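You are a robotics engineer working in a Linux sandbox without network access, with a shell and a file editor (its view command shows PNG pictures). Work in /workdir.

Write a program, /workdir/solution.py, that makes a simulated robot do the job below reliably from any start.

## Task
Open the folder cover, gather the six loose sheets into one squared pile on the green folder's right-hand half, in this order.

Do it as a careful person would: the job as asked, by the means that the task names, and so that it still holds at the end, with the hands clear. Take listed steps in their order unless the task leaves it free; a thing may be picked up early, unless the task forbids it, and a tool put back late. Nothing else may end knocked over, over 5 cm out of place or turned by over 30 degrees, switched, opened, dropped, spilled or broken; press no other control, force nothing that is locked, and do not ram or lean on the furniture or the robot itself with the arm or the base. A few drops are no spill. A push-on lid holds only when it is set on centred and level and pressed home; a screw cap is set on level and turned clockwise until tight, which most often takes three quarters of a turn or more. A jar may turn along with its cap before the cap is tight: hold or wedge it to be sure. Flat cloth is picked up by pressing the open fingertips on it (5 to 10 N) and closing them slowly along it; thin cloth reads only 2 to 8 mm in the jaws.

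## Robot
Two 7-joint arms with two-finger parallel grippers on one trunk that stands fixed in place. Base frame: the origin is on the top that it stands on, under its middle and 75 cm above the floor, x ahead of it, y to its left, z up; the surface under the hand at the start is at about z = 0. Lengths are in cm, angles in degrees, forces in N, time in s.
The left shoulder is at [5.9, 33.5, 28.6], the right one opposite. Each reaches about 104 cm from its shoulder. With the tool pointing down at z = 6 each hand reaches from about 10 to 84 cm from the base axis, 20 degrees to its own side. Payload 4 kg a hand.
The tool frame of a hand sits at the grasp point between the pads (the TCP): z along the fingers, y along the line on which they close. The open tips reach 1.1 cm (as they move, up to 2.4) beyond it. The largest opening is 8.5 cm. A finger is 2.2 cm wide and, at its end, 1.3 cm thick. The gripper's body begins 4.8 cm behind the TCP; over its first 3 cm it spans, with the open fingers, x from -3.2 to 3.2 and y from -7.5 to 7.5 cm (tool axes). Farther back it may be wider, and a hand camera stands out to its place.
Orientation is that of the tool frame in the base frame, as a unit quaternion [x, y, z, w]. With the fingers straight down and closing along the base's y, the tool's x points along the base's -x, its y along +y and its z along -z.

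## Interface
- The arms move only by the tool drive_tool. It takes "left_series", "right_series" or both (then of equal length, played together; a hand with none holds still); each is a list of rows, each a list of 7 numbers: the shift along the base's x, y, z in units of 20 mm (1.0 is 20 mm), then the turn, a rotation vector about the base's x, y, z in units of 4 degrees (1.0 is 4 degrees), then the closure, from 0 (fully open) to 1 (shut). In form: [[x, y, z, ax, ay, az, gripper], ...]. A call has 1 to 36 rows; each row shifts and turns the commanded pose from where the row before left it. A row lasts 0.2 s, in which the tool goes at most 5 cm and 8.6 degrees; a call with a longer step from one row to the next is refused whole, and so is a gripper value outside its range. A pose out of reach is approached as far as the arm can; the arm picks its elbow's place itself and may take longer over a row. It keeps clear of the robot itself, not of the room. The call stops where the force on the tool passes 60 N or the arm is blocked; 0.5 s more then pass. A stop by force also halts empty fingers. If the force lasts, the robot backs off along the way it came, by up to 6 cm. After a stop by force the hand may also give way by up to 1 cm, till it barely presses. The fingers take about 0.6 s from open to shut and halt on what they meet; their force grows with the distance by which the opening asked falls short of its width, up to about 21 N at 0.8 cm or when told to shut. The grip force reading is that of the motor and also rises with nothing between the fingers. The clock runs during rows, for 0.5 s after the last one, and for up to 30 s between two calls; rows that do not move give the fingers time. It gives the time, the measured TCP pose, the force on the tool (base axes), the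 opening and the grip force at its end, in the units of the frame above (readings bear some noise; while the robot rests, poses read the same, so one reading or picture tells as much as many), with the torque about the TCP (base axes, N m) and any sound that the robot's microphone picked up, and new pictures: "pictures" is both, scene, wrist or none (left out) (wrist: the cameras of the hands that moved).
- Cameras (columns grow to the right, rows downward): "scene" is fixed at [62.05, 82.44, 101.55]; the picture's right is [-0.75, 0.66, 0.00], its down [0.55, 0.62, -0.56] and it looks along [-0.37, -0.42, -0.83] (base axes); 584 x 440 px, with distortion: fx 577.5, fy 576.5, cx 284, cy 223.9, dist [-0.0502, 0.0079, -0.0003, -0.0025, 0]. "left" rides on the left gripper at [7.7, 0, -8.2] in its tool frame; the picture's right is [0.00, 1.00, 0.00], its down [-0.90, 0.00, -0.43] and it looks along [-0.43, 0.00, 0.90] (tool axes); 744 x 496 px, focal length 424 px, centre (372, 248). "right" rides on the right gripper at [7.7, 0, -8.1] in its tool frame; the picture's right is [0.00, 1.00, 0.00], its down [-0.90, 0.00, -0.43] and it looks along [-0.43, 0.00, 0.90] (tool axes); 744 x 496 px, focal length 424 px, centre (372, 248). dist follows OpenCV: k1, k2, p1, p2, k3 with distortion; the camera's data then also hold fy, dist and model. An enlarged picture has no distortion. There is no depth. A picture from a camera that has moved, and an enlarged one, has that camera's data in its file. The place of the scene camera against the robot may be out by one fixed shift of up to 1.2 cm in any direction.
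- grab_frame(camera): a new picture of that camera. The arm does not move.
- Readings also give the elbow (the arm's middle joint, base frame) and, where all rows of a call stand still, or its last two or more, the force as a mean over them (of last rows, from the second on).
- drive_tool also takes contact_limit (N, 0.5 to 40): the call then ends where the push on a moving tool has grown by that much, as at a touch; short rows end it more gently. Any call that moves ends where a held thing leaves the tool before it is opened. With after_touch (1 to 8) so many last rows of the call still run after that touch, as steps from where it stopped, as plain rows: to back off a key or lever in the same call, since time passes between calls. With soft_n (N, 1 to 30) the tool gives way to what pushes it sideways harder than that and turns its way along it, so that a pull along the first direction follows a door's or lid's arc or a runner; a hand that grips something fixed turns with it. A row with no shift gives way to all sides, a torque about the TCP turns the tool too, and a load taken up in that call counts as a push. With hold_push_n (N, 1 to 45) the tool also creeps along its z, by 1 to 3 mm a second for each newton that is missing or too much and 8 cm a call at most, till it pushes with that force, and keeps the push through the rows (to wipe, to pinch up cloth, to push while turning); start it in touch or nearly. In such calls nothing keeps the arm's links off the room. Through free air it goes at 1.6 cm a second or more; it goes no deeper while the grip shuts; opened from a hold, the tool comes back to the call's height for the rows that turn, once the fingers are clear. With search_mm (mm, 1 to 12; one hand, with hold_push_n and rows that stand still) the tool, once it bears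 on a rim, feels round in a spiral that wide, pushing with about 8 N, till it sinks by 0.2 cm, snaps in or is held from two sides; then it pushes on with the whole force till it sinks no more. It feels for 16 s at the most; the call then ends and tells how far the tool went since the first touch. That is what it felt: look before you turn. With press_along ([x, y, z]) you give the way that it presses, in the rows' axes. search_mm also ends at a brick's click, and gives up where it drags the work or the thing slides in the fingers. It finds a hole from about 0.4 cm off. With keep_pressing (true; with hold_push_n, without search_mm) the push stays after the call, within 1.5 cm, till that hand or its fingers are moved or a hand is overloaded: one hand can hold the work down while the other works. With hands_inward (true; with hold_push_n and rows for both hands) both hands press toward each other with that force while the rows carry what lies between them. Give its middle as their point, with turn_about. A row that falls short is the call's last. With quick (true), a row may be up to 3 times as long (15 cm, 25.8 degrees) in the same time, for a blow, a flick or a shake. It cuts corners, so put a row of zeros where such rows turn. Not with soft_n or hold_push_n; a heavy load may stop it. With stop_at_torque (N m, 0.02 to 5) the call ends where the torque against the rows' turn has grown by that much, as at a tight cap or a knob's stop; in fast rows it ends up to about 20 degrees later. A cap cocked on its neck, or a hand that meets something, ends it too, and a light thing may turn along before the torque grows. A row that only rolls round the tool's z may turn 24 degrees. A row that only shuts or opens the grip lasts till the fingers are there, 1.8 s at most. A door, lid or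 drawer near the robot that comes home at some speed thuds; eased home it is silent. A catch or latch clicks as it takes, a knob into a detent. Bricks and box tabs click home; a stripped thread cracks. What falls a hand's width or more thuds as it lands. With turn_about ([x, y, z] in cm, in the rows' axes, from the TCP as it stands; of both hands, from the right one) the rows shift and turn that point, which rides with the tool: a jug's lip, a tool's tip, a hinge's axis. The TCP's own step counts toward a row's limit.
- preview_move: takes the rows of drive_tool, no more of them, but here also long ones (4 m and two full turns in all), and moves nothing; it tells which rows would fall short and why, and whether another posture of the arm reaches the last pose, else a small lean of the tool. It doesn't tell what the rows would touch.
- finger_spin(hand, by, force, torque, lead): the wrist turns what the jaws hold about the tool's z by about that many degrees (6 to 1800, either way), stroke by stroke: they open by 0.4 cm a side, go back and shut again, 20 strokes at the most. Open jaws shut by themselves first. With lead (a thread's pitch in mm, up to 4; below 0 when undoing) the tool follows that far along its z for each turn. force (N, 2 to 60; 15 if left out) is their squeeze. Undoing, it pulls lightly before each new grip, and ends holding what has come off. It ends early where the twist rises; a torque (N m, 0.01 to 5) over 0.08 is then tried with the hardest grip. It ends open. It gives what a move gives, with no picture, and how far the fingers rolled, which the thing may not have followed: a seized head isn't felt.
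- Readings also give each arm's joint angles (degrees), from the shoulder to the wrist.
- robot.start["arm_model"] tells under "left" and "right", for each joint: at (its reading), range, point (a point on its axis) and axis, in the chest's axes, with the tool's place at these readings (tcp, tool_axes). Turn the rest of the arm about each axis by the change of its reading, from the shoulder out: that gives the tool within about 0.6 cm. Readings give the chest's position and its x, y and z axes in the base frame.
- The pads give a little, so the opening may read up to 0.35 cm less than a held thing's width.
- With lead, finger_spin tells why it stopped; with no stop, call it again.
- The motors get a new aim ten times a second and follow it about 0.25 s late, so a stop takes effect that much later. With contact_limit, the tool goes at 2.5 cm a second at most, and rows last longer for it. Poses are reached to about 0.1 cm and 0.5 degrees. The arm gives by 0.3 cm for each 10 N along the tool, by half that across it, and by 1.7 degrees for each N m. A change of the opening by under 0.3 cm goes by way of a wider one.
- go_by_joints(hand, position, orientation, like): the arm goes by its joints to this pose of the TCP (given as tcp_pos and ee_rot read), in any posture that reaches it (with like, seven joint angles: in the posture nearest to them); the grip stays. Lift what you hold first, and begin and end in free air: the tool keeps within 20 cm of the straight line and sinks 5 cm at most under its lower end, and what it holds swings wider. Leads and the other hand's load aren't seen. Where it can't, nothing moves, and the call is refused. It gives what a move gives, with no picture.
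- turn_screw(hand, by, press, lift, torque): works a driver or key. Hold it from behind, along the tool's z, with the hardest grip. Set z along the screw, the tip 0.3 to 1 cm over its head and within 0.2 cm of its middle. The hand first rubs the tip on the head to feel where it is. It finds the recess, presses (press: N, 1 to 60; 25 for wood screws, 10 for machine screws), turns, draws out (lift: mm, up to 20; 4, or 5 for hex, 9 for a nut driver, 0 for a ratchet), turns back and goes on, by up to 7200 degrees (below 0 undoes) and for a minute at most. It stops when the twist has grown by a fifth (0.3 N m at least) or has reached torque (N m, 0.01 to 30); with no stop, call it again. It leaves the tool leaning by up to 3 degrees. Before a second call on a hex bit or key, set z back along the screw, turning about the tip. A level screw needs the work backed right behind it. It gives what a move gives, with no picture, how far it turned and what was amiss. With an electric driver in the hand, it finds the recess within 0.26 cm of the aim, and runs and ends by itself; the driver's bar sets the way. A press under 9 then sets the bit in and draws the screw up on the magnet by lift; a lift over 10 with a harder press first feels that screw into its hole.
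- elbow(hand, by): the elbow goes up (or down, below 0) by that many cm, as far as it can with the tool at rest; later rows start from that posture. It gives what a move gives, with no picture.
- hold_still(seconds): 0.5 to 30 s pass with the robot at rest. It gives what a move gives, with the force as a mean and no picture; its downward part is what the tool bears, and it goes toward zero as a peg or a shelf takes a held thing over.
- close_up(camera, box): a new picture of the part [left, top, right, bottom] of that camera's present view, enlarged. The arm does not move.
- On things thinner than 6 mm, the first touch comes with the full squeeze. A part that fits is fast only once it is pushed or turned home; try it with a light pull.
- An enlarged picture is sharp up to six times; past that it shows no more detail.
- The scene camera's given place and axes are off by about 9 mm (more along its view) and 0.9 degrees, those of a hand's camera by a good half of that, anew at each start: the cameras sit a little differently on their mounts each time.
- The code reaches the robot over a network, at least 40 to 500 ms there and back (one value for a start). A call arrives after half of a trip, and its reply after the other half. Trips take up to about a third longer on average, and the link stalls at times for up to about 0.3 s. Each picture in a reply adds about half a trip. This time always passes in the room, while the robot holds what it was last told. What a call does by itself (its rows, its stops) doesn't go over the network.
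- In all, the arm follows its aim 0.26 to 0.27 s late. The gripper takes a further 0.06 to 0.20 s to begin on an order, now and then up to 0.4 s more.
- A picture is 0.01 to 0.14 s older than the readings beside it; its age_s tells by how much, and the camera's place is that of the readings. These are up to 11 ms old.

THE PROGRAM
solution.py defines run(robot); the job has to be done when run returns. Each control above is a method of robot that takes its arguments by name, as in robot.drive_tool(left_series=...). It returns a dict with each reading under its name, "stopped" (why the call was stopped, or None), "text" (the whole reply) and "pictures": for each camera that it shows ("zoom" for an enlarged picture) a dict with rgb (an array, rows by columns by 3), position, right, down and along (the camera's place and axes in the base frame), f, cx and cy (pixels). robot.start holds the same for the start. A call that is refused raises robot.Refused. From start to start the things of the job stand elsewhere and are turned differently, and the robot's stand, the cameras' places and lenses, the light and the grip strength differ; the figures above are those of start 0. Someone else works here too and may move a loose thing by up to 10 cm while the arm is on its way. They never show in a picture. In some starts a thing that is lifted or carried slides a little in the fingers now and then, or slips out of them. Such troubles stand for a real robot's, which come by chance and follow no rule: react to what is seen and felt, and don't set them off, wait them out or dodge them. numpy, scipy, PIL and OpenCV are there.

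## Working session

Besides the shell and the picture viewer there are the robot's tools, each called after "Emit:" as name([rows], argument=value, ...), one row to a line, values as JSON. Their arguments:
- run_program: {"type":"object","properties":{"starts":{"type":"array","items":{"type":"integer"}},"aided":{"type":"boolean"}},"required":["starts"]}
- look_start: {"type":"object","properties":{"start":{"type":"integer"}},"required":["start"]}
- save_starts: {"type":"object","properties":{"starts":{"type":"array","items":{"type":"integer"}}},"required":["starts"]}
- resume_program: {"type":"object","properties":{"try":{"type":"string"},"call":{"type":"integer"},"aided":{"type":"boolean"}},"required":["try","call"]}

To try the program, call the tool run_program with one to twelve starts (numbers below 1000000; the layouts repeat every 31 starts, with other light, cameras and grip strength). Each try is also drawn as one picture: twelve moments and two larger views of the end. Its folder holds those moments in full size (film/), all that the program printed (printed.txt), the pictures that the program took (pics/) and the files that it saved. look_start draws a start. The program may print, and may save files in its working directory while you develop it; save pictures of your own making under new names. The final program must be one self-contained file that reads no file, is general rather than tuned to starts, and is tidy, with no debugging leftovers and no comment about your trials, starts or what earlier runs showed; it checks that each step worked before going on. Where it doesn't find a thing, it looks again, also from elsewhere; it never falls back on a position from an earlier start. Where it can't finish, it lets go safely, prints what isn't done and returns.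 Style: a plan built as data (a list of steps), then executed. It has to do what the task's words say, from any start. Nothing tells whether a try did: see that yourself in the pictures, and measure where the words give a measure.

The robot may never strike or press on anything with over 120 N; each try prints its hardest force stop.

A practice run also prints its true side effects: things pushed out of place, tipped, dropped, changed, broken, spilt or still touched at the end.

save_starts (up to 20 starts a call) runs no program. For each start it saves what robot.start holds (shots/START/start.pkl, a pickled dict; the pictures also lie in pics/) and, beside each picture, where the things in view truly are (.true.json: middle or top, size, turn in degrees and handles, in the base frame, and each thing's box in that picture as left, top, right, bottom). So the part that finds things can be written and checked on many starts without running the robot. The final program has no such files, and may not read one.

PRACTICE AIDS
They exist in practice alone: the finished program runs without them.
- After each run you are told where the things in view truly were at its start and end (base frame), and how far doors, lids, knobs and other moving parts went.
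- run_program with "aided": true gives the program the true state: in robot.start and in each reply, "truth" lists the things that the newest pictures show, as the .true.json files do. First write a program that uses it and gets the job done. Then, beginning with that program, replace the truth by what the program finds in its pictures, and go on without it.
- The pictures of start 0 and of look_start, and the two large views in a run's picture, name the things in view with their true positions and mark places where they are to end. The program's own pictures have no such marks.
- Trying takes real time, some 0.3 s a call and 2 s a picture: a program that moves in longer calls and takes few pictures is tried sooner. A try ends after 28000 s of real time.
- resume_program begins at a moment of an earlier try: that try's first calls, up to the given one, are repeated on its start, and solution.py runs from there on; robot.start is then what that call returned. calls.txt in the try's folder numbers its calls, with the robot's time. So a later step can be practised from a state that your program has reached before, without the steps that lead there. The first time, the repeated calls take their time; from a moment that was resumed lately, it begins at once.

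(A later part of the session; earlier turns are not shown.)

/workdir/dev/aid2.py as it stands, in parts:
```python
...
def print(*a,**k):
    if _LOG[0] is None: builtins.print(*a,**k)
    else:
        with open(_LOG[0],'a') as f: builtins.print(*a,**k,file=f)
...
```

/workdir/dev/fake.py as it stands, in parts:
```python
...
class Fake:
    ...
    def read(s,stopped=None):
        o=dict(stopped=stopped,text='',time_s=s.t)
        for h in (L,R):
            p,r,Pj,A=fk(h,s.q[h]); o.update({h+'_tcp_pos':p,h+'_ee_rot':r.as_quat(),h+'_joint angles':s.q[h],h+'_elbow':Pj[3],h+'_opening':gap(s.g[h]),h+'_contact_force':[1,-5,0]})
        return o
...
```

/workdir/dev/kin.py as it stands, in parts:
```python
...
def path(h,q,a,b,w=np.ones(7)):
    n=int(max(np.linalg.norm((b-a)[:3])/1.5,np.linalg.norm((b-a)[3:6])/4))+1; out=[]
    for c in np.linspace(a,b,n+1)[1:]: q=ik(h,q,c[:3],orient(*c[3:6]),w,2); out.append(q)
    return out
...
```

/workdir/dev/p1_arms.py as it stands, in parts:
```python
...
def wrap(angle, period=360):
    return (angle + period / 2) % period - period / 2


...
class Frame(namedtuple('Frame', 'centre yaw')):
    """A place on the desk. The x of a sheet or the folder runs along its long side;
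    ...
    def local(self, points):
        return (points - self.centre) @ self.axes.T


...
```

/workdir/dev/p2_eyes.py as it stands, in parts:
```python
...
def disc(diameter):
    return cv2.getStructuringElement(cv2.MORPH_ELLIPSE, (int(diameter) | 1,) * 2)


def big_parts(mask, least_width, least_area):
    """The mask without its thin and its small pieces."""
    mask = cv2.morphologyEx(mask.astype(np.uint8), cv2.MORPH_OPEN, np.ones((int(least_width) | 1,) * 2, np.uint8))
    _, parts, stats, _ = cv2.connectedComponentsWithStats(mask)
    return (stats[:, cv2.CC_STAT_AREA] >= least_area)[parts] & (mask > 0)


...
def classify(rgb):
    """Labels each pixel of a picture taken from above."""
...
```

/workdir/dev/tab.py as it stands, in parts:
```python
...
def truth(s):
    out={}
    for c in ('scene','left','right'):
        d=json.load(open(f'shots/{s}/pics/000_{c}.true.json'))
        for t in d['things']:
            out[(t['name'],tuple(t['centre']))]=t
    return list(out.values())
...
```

View /workdir/dev/v.png

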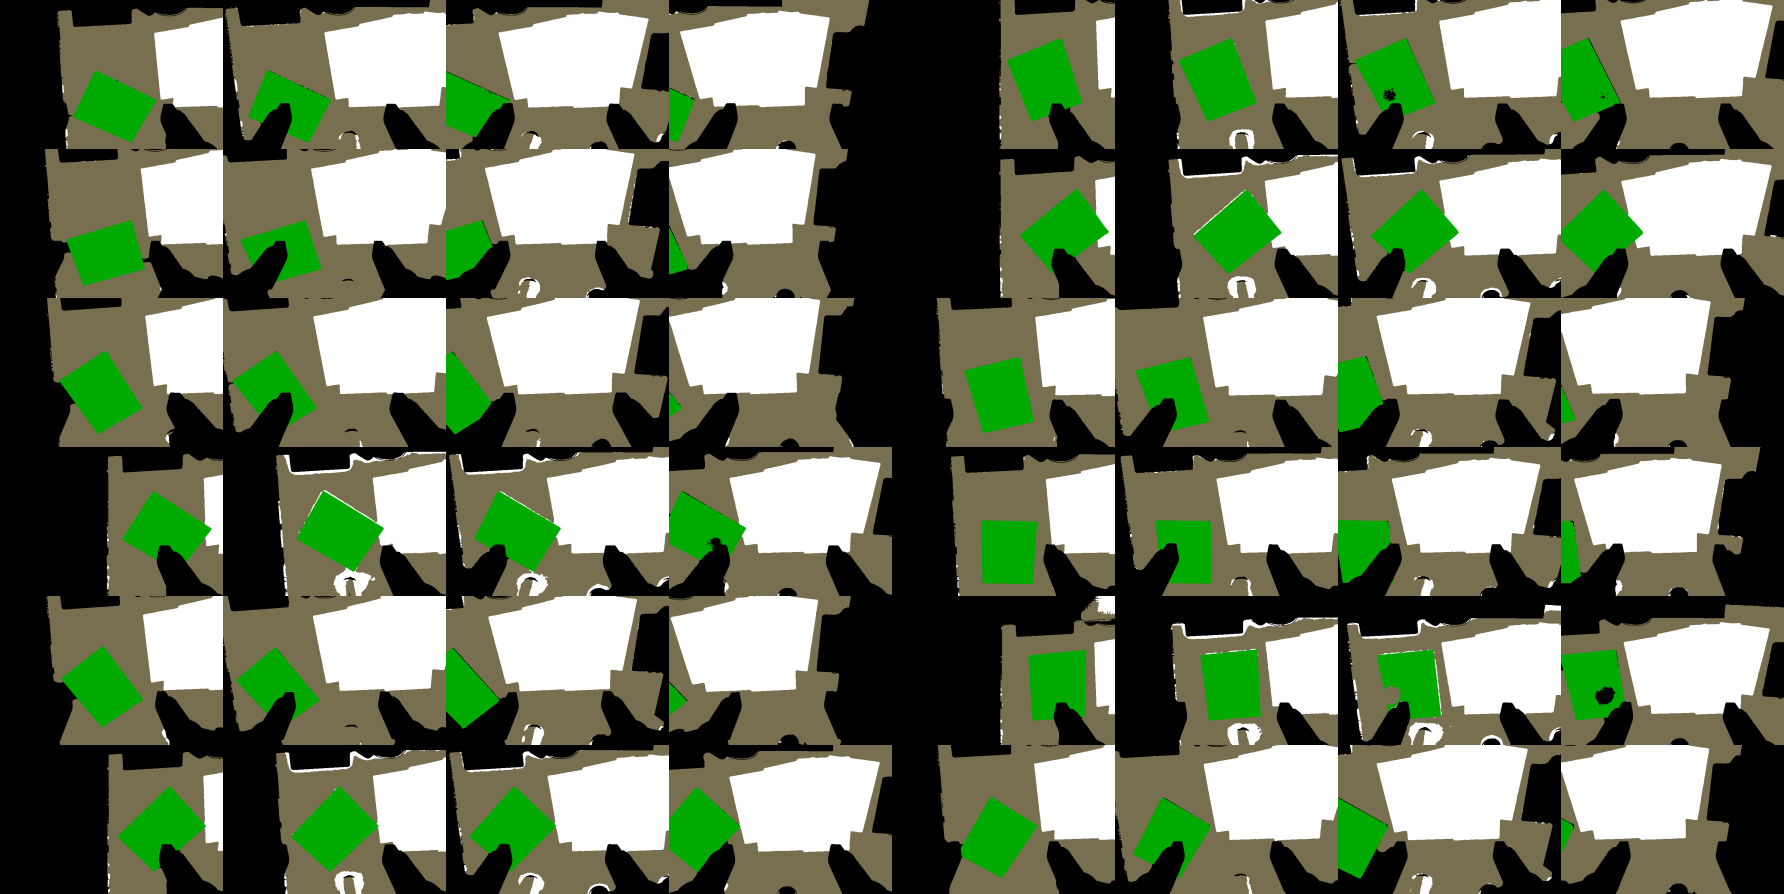

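```bash
cd /workdir && cat > dev/t1.py <<'EOF'
import sys,pickle,time
for _f in ('p1_arms','p2_eyes'): exec(open('/workdir/dev/%s.py'%_f).read())
rows=[]
for s,i in ((28,2),(6,1),(19,3)):
    pic=pickle.load(open('/workdir/dev/looks/start%d.pkl'%s,'rb'))[i][1]; im=pic['rgb']
    l=np.log(cv2.GaussianBlur(im.astype('f4'),(0,0),1.5)+2); m=l[...,1]>np.percentile(l[...,1],70); l-=np.median(l[m],0)
    b=l[...,2]-(l[...,0]+l[...,1])/2; g=l[...,1]-(l[...,0]+l[...,2])/2
    f=lambda c,k,o=128:cv2.cvtColor(np.clip(o+c*k,0,255).astype('u1'),cv2.COLOR_GRAY2RGB)
    rows.append(cv2.resize(np.hstack([im,f(b,1000),f(g,400,40)]),None,fx=.75,fy=.75,interpolation=cv2.INTER_AREA))
    lab=classify(im); from scipy.ndimage import binary_fill_holes as fh
    hull=np.zeros(lab.shape,'u1'); cv2.fillConvexPoly(hull,cv2.convexHull(cv2.findNonZero(big_parts(lab==3,5,2000).astype('u1'))),1); hull=(cv2.erode(hull,disc(11))>0)&(l[...,1]>-.7)
    print(s,np.percentile(g[hull],[0.5,2,10,50]),np.percentile(g[lab==1],[50,99,99.9]))
cv2.imwrite('/workdir/dev/v.png',np.vstack(rows)[...,::-1])
EOF
python dev/t1.py
```

```text
28 [0.27228413 0.28097556 0.34347522 0.72409141] [0.01409006 0.28520833 0.2980237 ]
6 [0.38828459 0.45364466 0.52819788 0.83070755] [0.02261806 0.15439315 0.26664554]
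19 [0.30362136 0.31135795 0.3404551  0.52352238] [0.02060509 0.04594701 0.24256841]
```

View /workdir/dev/v.png

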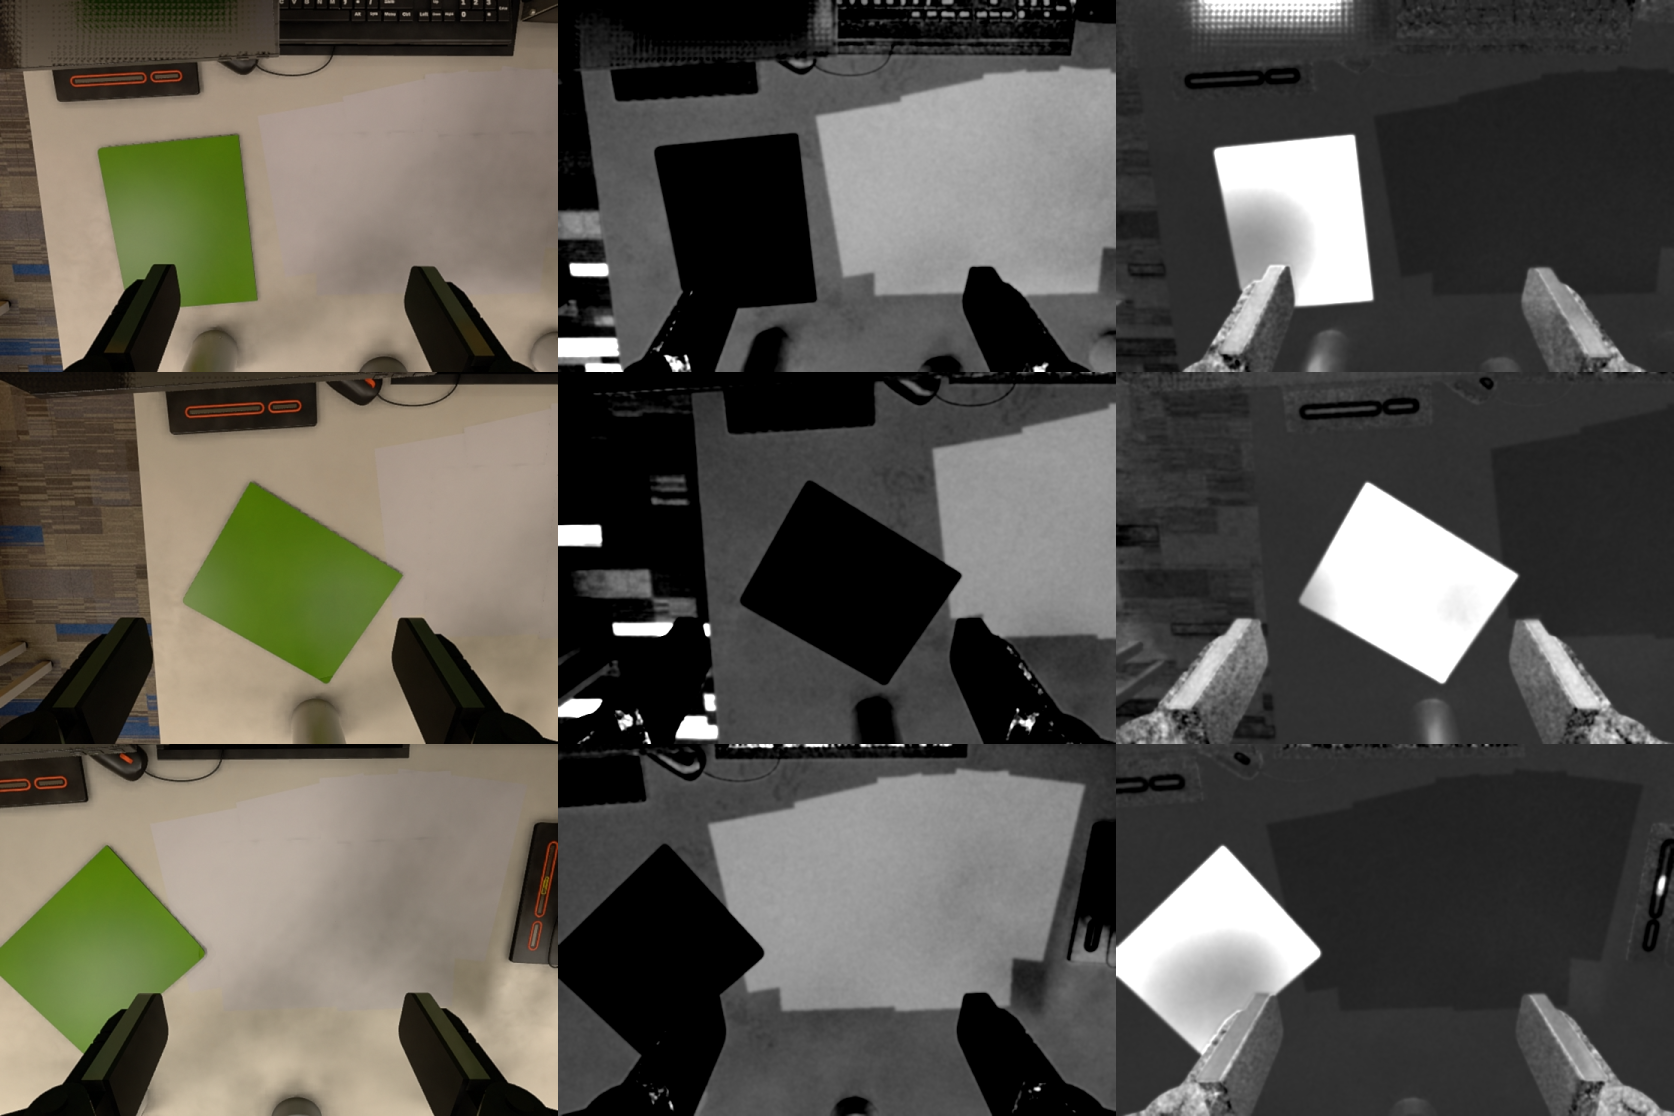

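```bash
cd /workdir && cat > dev/p2_eyes.py <<'EOF'


# ---------------------------------------------------------------- seeing

UNKNOWN, DESK, PAPER, GREEN = range(4)
CELL, ORIGIN, CELLS = 0.125, np.array([0.0, -50.0]), (600, 1200)
CORNERS = np.array([[-1, -1], [1, -1], [1, 1], [-1, 1]])


def grown(mask, size):
    return cv2.dilate(mask.astype(np.uint8), cv2.getStructuringElement(cv2.MORPH_ELLIPSE, (int(size) | 1,) * 2)) > 0


def big_parts(mask, least_width, least_area):
    """The mask without its thin and its small pieces."""
    mask = cv2.morphologyEx(mask.astype(np.uint8), cv2.MORPH_OPEN, np.ones((int(least_width) | 1,) * 2, np.uint8))
    _, parts, stats, _ = cv2.connectedComponentsWithStats(mask)
    return (stats[:, cv2.CC_STAT_AREA] >= least_area)[parts] & (mask > 0)


def blurred(image, sigma):
    return cv2.GaussianBlur(image.astype(np.float32), (0, 0), sigma)


def classify(rgb):
    """Labels each pixel of a picture taken from above. White paper is a little bluer than the desk."""
    colour = np.log(blurred(rgb, 0.7) + 2)
    colour -= np.median(colour[colour[..., 1] >= np.percentile(colour[..., 1], 70)], axis=0)
    red, green, blue = colour.transpose(2, 0, 1)
    lit, greenish = green > -0.8, (green - (red + blue) / 2 > 0.2) & (green > red + 0.05)
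    plain = lit & ~greenish
    inner = ~grown(~plain, 5)
    smooth = big_parts(inner & (blurred(abs(green - blurred(green, 3)), 4) < 0.02), 9, 3000)
    if not smooth.any():
        return np.full(lit.shape, UNKNOWN, np.uint8)
    blueness = blurred((blue - (red + green) / 2) * inner, 2) / (blurred(inner, 2) + 1e-6)
    tints = blueness[smooth]
    paper = blueness > np.median(tints[tints < np.percentile(tints, 15) + 0.04]) + 0.038
    plain &= grown(smooth, 31)
    return np.select([lit & greenish, plain & paper, plain], [GREEN, PAPER, DESK], UNKNOWN).astype(np.uint8)


def chart(picture, offset):
    """The labels of a picture, laid out on a grid over the desk."""
    places = np.indices(CELLS).transpose(1, 2, 0) * CELL + ORIGIN - offset
    rays = np.dstack([places, np.full(CELLS, 0.3)]) - picture['position']
    scale = picture['f'] / np.maximum(rays @ picture['along'], 1)
    columns, rows = picture['cx'] + scale * (rays @ picture['right']), picture['cy'] + scale * (rays @ picture['down'])
    return cv2.remap(classify(picture['rgb']), columns.astype(np.float32), rows.astype(np.float32), cv2.INTER_NEAREST)


def places(mask):
    return np.argwhere(mask) * CELL + ORIGIN


def rim(mask, beside):
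    """The places where the mask borders on the other one."""
    return places(mask & grown(~mask, 3) & grown(beside, 5))


def fit_outline(points, half):
    """Lays a rectangle of about this half size on edge points, passing over those that belong to something else.
    Gives its frame, its half size as seen and the mean misfit."""
    centre, _, angle = cv2.minAreaRect(points.astype(np.float32))

    def misfit(p):
        beyond = (abs(Frame(p[:2], p[2]).local(points)) - half - p[3:]).max(axis=1)
        return np.r_[beyond, 0.5 * p[3:]]

    fits = []
    for yaw in (angle, angle + 90):
        p = np.array([*centre, yaw, 0, 0])
        for spread in (1.5, 0.5, 0.15):
            p = least_squares(misfit, p, loss='cauchy', f_scale=spread, x_scale=[1, 1, 4, 1, 1],
                              bounds=([-np.inf] * 3 + [-0.6] * 2, [np.inf] * 3 + [0.6] * 2)).x
        fits.append((Frame(p[:2], wrap(p[2], 180)), half + p[3:], abs(misfit(p)).clip(0, 1).mean()))
    return min(fits, key=lambda fit: fit[2])


def corner_gaps(frame, half, labels):
    """How much green each corner of the outline lacks, as a share; nan for a corner that is hidden."""
    cells = np.argwhere(np.ones(CELLS, bool))
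    gaps = []
    for corner in CORNERS:
        steps = np.linspace(0, 0.7, 15)
        inward = np.array([(a, b) for a in steps for b in steps if a + b <= 0.7])
        spots = frame.centre + ((half - inward) * corner) @ frame.axes
        around = frame.at(*(half + 0.7) * corner)
        i, j = np.round((np.vstack([spots, around]) - ORIGIN) / CELL).astype(int).clip(0, np.array(CELLS) - 1).T
        seen = labels[i, j]
        gaps.append(np.nan if seen[-1] == UNKNOWN else (seen[:-1] != GREEN).mean())
    return np.array(gaps)
EOF
cat > dev/ev1.py <<'EOF'
import sys,pickle,time
for _f in ('p1_arms','p2_eyes'): exec(open('/workdir/dev/%s.py'%_f).read())
sys.path.insert(0,'/workdir/dev'); from tab import truth
np.set_printoptions(precision=2,suppress=True,linewidth=200)
for s in map(int,sys.argv[1:]):
    o=pickle.load(open('/workdir/dev/looks/start%d.pkl'%s,'rb')); g=[t for t in truth(s) if t['name']=='green folder'][0]; c=[t for t in truth(s) if t['name']=='folder cover'][0]
    T=Frame(np.array(g['centre'][:2]),g['yaw']+90)
    for y,pic,tr in o[:3]:
        if abs(y-T.centre[1])>25: continue
        t=time.time(); lab=chart(pic,np.zeros(2)); green=big_parts(lab==GREEN,5,100/CELL**2)
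        f,half,mis=fit_outline(rim(green,(lab==DESK)|(lab==PAPER)),FOLDER)
        if abs(wrap(f.yaw-T.yaw))>90: f=Frame(f.centre,f.yaw+180)
        print(s,y,'d',f.centre-T.centre,'loc',T.local(f.centre),'dyaw %.1f'%wrap(f.yaw-T.yaw),'half',half-FOLDER,'mis %.3f'%mis,'gaps',corner_gaps(f,half,lab),'%.1fs'%(time.time()-t))
EOF
python dev/ev1.py 0 1 5 6 11 13 15 19 22 25 28 30
```

```text
0 62 d [-0.34  0.08] loc [ 0.07 -0.34] dyaw -0.7 half [0.02 0.06] mis 0.046 gaps [0.33 0.09 0.07 0.23] 0.4s
0 40 d [-0.22  0.42] loc [-0.28 -0.38] dyaw -0.7 half [0.1  0.09] mis 0.052 gaps [0.35 0.35 0.   0.07] 0.3s
1 62 d [0.49 0.88] loc [-0.7   0.73] dyaw -0.2 half [-0.19 -0.17] mis 0.048 gaps [0.34 0.4  0.   0.26] 0.3s
1 40 d [0.36 0.46] loc [-0.33  0.48] dyaw -0.3 half [-0.09 -0.18] mis 0.048 gaps [ nan 0.91 0.16 0.15] 0.2s
5 62 d [-0.08 -0.85] loc [-0.51 -0.68] dyaw 0.2 half [0.24 0.17] mis 0.047 gaps [0.72 0.86 0.39 0.03] 0.3s
6 62 d [0.26 0.04] loc [-0.17  0.21] dyaw -0.3 half [0.18 0.09] mis 0.045 gaps [0.66  nan 0.05 0.27] 0.2s
6 40 d [0.21 0.29] loc [-0.36  0.03] dyaw -0.3 half [0.16 0.13] mis 0.047 gaps [0.72 0.09 0.09 0.12] 0.3s
6 20 d [0.58 0.34] loc [-0.59  0.32] dyaw -0.2 half [0.13 0.08] mis 0.049 gaps [0.59 0.31 0.12 0.05] 0.3s
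11 62 d [ 0.61 -0.52] loc [-0.17  0.78] dyaw 0.1 half [-0.42 -0.36] mis 0.050 gaps [0.68 0.31 0.01 0.06] 0.3s
13 62 d [ 0.34 -0.18] loc [-0.37 -0.11] dyaw 0.6 half [0.04 0.07] mis 0.044 gaps [0.63 0.83 0.07 0.09] 0.3s
13 40 d [ 0.25 -0.06] loc [-0.22 -0.14] dyaw 0.6 half [0.09 0.05] mis 0.047 gaps [0.59 0.32 0.04 0.15] 0.2s
13 20 d [0.32 0.05] loc [-0.19 -0.26] dyaw 0.7 half [0.1  0.03] mis 0.044 gaps [0.59 0.05 0.07 0.24] 0.2s
15 62 d [-0.36  0.27] loc [ 0.23 -0.39] dyaw 0.3 half [0.07 0.02] mis 0.044 gaps [0.48 0.28 0.15 0.03] 0.2s
15 40 d [-0.5   0.28] loc [ 0.36 -0.45] dyaw 0.2 half [0.09 0.04] mis 0.042 gaps [0.4  0.28 0.04 0.12] 0.2s
15 20 d [-0.58  0.48] loc [ 0.36 -0.67] dyaw 0.4 half [0.1  0.04] mis 0.046 gaps [0.44  nan 0.1  0.12] 0.3s
19 40 d [-0. -0.] loc [ 0.   -0.01] dyaw 0.2 half [0.06 0.01] mis 0.045 gaps [0.47 0.4  0.08 0.19] 0.3s
19 20 d [ 0.03 -0.12] loc [ 0.11 -0.06] dyaw 0.3 half [0.05 0.  ] mis 0.047 gaps [0.55 0.96 0.12 0.03] 0.2s
22 62 d [-0.35  0.58] loc [-0.2   0.65] dyaw -0.1 half [0.24 0.15] mis 0.045 gaps [0.85 0.65 0.06 0.  ] 0.2s
22 40 d [-0.27  0.92] loc [-0.04  0.96] dyaw -0.1 half [0.25 0.24] mis 0.050 gaps [0.91 0.78 0.03  nan] 0.3s
25 62 d [0.46 0.41] loc [0.45 0.42] dyaw -0.1 half [-0.12 -0.15] mis 0.043 gaps [0.38 0.51 0.14 0.15] 0.3s
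25 40 d [0.43 0.06] loc [0.43 0.07] dyaw -0.0 half [-0.15 -0.15] mis 0.042 gaps [0.82 0.82 0.08  nan] 0.3s
28 62 d [-0.78 -0.37] loc [0.81 0.28] dyaw -1.0 half [0.02 0.03] mis 0.048 gaps [0.5  0.54 0.02 0.18] 0.2s
28 40 d [-0.53 -0.36] loc [0.57 0.3 ] dyaw -1.0 half [-0.01 -0.07] mis 0.047 gaps [0.57 0.21 0.07 0.13] 0.3s
28 20 d [-0.3  -0.45] loc [0.35 0.42] dyaw -0.8 half [ 0.01 -0.1 ] mis 0.044 gaps [0.5   nan 0.14 0.06] 0.3s
30 62 d [ 0.49 -0.1 ] loc [0.47 0.16] dyaw -0.4 half [-0.21 -0.21] mis 0.048 gaps [0.72 0.42 0.07  nan] 0.3s
30 40 d [ 0.72 -0.37] loc [0.81 0.05] dyaw -0.3 half [-0.26 -0.19] mis 0.053 gaps [0.97 0.68 0.07 0.03] 0.2s
```

```bash
cd /workdir && cat > dev/t2.py <<'EOF'
import sys,pickle,time
for _f in ('p1_arms','p2_eyes'): exec(open('/workdir/dev/%s.py'%_f).read())
sys.path.insert(0,'/workdir/dev'); from tab import truth
def rect(pic,f,res=14):
    U,V=np.meshgrid(np.arange(-17.5,17.5,1/res),np.arange(14.5,-14.5,-1/res)); P=f.centre+np.dstack([U,V])@f.axes
    d=np.dstack([P,0*U+.3])-pic['position']; s=pic['f']/(d@pic['along'])
    return cv2.remap(pic['rgb'],(pic['cx']+s*(d@pic['right'])).astype('f4'),(pic['cy']+s*(d@pic['down'])).astype('f4'),cv2.INTER_CUBIC)
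ims=[]
for s,i in ((0,0),(13,1),(15,1),(25,0),(1,0),(28,1)):
    y,pic,tr=pickle.load(open('/workdir/dev/looks/start%d.pkl'%s,'rb'))[i]; g=[t for t in truth(s) if t['name']=='green folder'][0]
    ims.append(rect(pic,Frame(np.array(g['centre'][:2]),g['yaw']+90)))
cv2.imwrite('/workdir/dev/v.png',np.vstack([np.hstack(ims[:3]),np.hstack(ims[3:])])[...,::-1])
EOF
python dev/t2.py
```

```text
(no output)
```

View /workdir/dev/v.png

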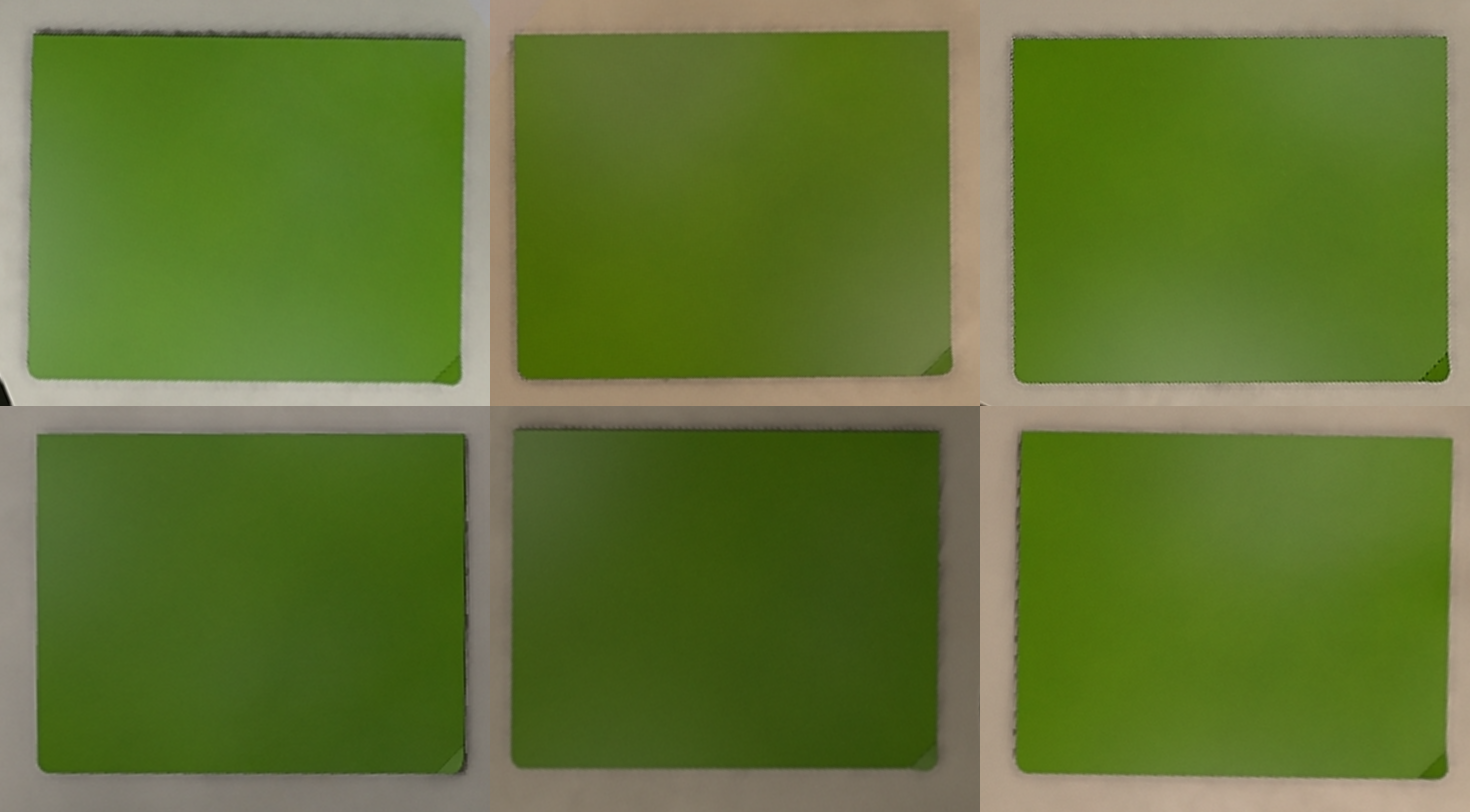

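```bash
cd /workdir && python - <<'EOF'
s=open('dev/p2_eyes.py').read()
s=s[:s.index('def corner_gaps')]+'''def bluntness(points, frame, half, corner):
    """How far the edge points stay back from where the two sides would meet in this corner; nan if it is hidden."""
    inward = half - frame.local(points) * corner
    inward = inward[(inward < 3.5).all(axis=1) & (inward.min(axis=1) < 0.7)]
    sides = [inward[inward[:, 1 - axis] > 1.3, axis] for axis in (0, 1)]
    depths = np.sort(inward.sum(axis=1))[:4]
    if min(map(len, sides)) < 8 or depths.mean() > 1.5:
        return np.nan
    return depths.mean() - sides[0].mean() - sides[1].mean()
'''
open('dev/p2_eyes.py','w').write(s)
s=open('dev/ev1.py').read()
s=s.replace("f,half,mis=fit_outline(rim(green,(lab==DESK)|(lab==PAPER)),FOLDER)","f,half,mis=fit_outline(rim(green,(lab==DESK)|(lab==PAPER)),FOLDER); pts=rim(green,grown((lab==DESK)|(lab==PAPER),7))").replace("corner_gaps(f,half,lab)","np.array([bluntness(pts,f,half,c) for c in CORNERS])").replace("'d',f.centre-T.centre,'loc',T.local(f.centre),'dyaw %.1f'%wrap(f.yaw-T.yaw),'half',half-FOLDER,'mis %.3f'%mis,","")
open('dev/ev2.py','w').write(s)
EOF
python dev/ev2.py 0 1 5 6 11 13 15 19 22 25 28 30
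```

```text
0 62 gaps [0.57 0.28 0.34 0.41] 0.4s
0 40 gaps [0.59 0.37 0.24 0.42] 0.3s
1 62 gaps [0.46 0.39 0.27  nan] 0.3s
1 40 gaps [ nan 0.61 0.41 0.26] 0.3s
5 62 gaps [0.58 0.67  nan 0.24] 0.3s
6 62 gaps [0.66  nan 0.36 0.51] 0.3s
6 40 gaps [0.67 0.29 0.34 0.47] 0.3s
6 20 gaps [0.56 0.46 0.37 0.46] 0.3s
11 62 gaps [ nan 0.5  0.34 0.58] 0.3s
13 62 gaps [0.66 0.7  0.54 0.27] 0.2s
13 40 gaps [0.68 0.52 0.34 0.47] 0.2s
13 20 gaps [0.7  0.24  nan 0.43] 0.3s
15 62 gaps [0.64 0.44 0.32 0.29] 0.2s
15 40 gaps [0.59 0.45 0.22 0.4 ] 0.2s
15 20 gaps [0.57  nan 0.26 0.23] 0.3s
19 40 gaps [0.56 0.61 0.38 0.49] 0.2s
19 20 gaps [0.64 0.73 0.52 0.37] 0.2s
22 62 gaps [0.68 0.58 0.23 0.12] 0.3s
22 40 gaps [0.68 0.7  0.31  nan] 0.2s
25 62 gaps [0.46 0.53 0.36 0.25] 0.2s
25 40 gaps [0.71 0.71 0.25  nan] 0.3s
28 62 gaps [0.55 0.49  nan 0.19] 0.2s
28 40 gaps [0.62 0.37 0.28 0.31] 0.3s
28 20 gaps [0.55  nan 0.23 0.27] 0.2s
30 62 gaps [0.55 0.47 0.32  nan] 0.2s
30 40 gaps [ nan 0.72 0.26 0.26] 0.2s
```

```bash
cd /workdir && cat > dev/ev3.py <<'EOF'
import sys,pickle,time
for _f in ('p1_arms','p2_eyes'): exec(open('/workdir/dev/%s.py'%_f).read())
sys.path.insert(0,'/workdir/dev'); from tab import truth
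np.set_printoptions(precision=2,suppress=True,linewidth=200)
def patch(pic,f,half,c,im):
    g=np.arange(-1.5,3.5,0.04); U,V=np.meshgrid(g,g,indexing='ij'); P=f.centre+((half-np.dstack([U,V]))*c)@f.axes
    d=np.dstack([P,0*U+.3])-pic['position']; s=pic['f']/(d@pic['along'])
    return cv2.remap(im,(pic['cx']+s*(d@pic['right'])).astype('f4'),(pic['cy']+s*(d@pic['down'])).astype('f4'),cv2.INTER_CUBIC)
T_=[]
for s in map(int,sys.argv[1:]):
    o=pickle.load(open('/workdir/dev/looks/start%d.pkl'%s,'rb')); g=[t for t in truth(s) if t['name']=='green folder'][0]
    T=Frame(np.array(g['centre'][:2]),g['yaw']+90)
    for y,pic,tr in o[:3]:
        if abs(y-T.centre[1])>15: continue
        lab=chart(pic,np.zeros(2)); green=big_parts(lab==GREEN,5,100/CELL**2)
        f,half,mis=fit_outline(rim(green,(lab==DESK)|(lab==PAPER)),FOLDER)
        if abs(wrap(f.yaw-T.yaw))>90: f=Frame(f.centre,f.yaw+180)
        rgb=blurred(pic['rgb'],0.6); w=np.median(rgb[rgb[...,1]>=np.percentile(rgb[...,1],70)],0); rgb=rgb/w
        gi=rgb[...,1]-(rgb[...,0]+rgb[...,2])/2; out=[];ims=[]
        for c in CORNERS:
            p=patch(pic,f,half,c,gi); m=(p>np.median(p[50:,50:])/2).astype('u1'); k=cv2.getStructuringElement(cv2.MORPH_ELLIPSE,(41,41))
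            r=m&~cv2.morphologyEx(m,cv2.MORPH_OPEN,k); out.append(r[:60,:60].sum()*.0016); ims.append(m*120+r*130)
        print(s,y,np.array(out)); T_.append(np.hstack(ims))
T_=T_[:15]; cv2.imwrite('/workdir/dev/v.png',np.hstack([np.vstack(T_[i::3]) for i in range(3)]))
EOF
python dev/ev3.py 0 1 5 6 11 13 15 19 22 25 28 30 6 13 15
```

```text
0 62 [0.02 0.03 0.1  0.12]
1 62 [0.01 0.03 0.13 0.11]
5 62 [0.01 0.01 0.12 0.11]
6 40 [0.02 0.02 0.1  0.13]
11 62 [0.03 0.03 0.13 0.13]
13 40 [0.01 0.01 0.15 0.13]
15 40 [0.01 0.02 0.14 0.13]
19 40 [0.01 0.03 0.12 0.13]
22 62 [0.02 0.01 0.15 0.14]
25 62 [0.02 0.01 0.13 0.13]
28 40 [0.02 0.03 0.11 0.11]
30 62 [0.   0.01 0.12 0.  ]
6 40 [0.02 0.02 0.1  0.13]
13 40 [0.01 0.01 0.15 0.13]
15 40 [0.01 0.02 0.14 0.13]
```

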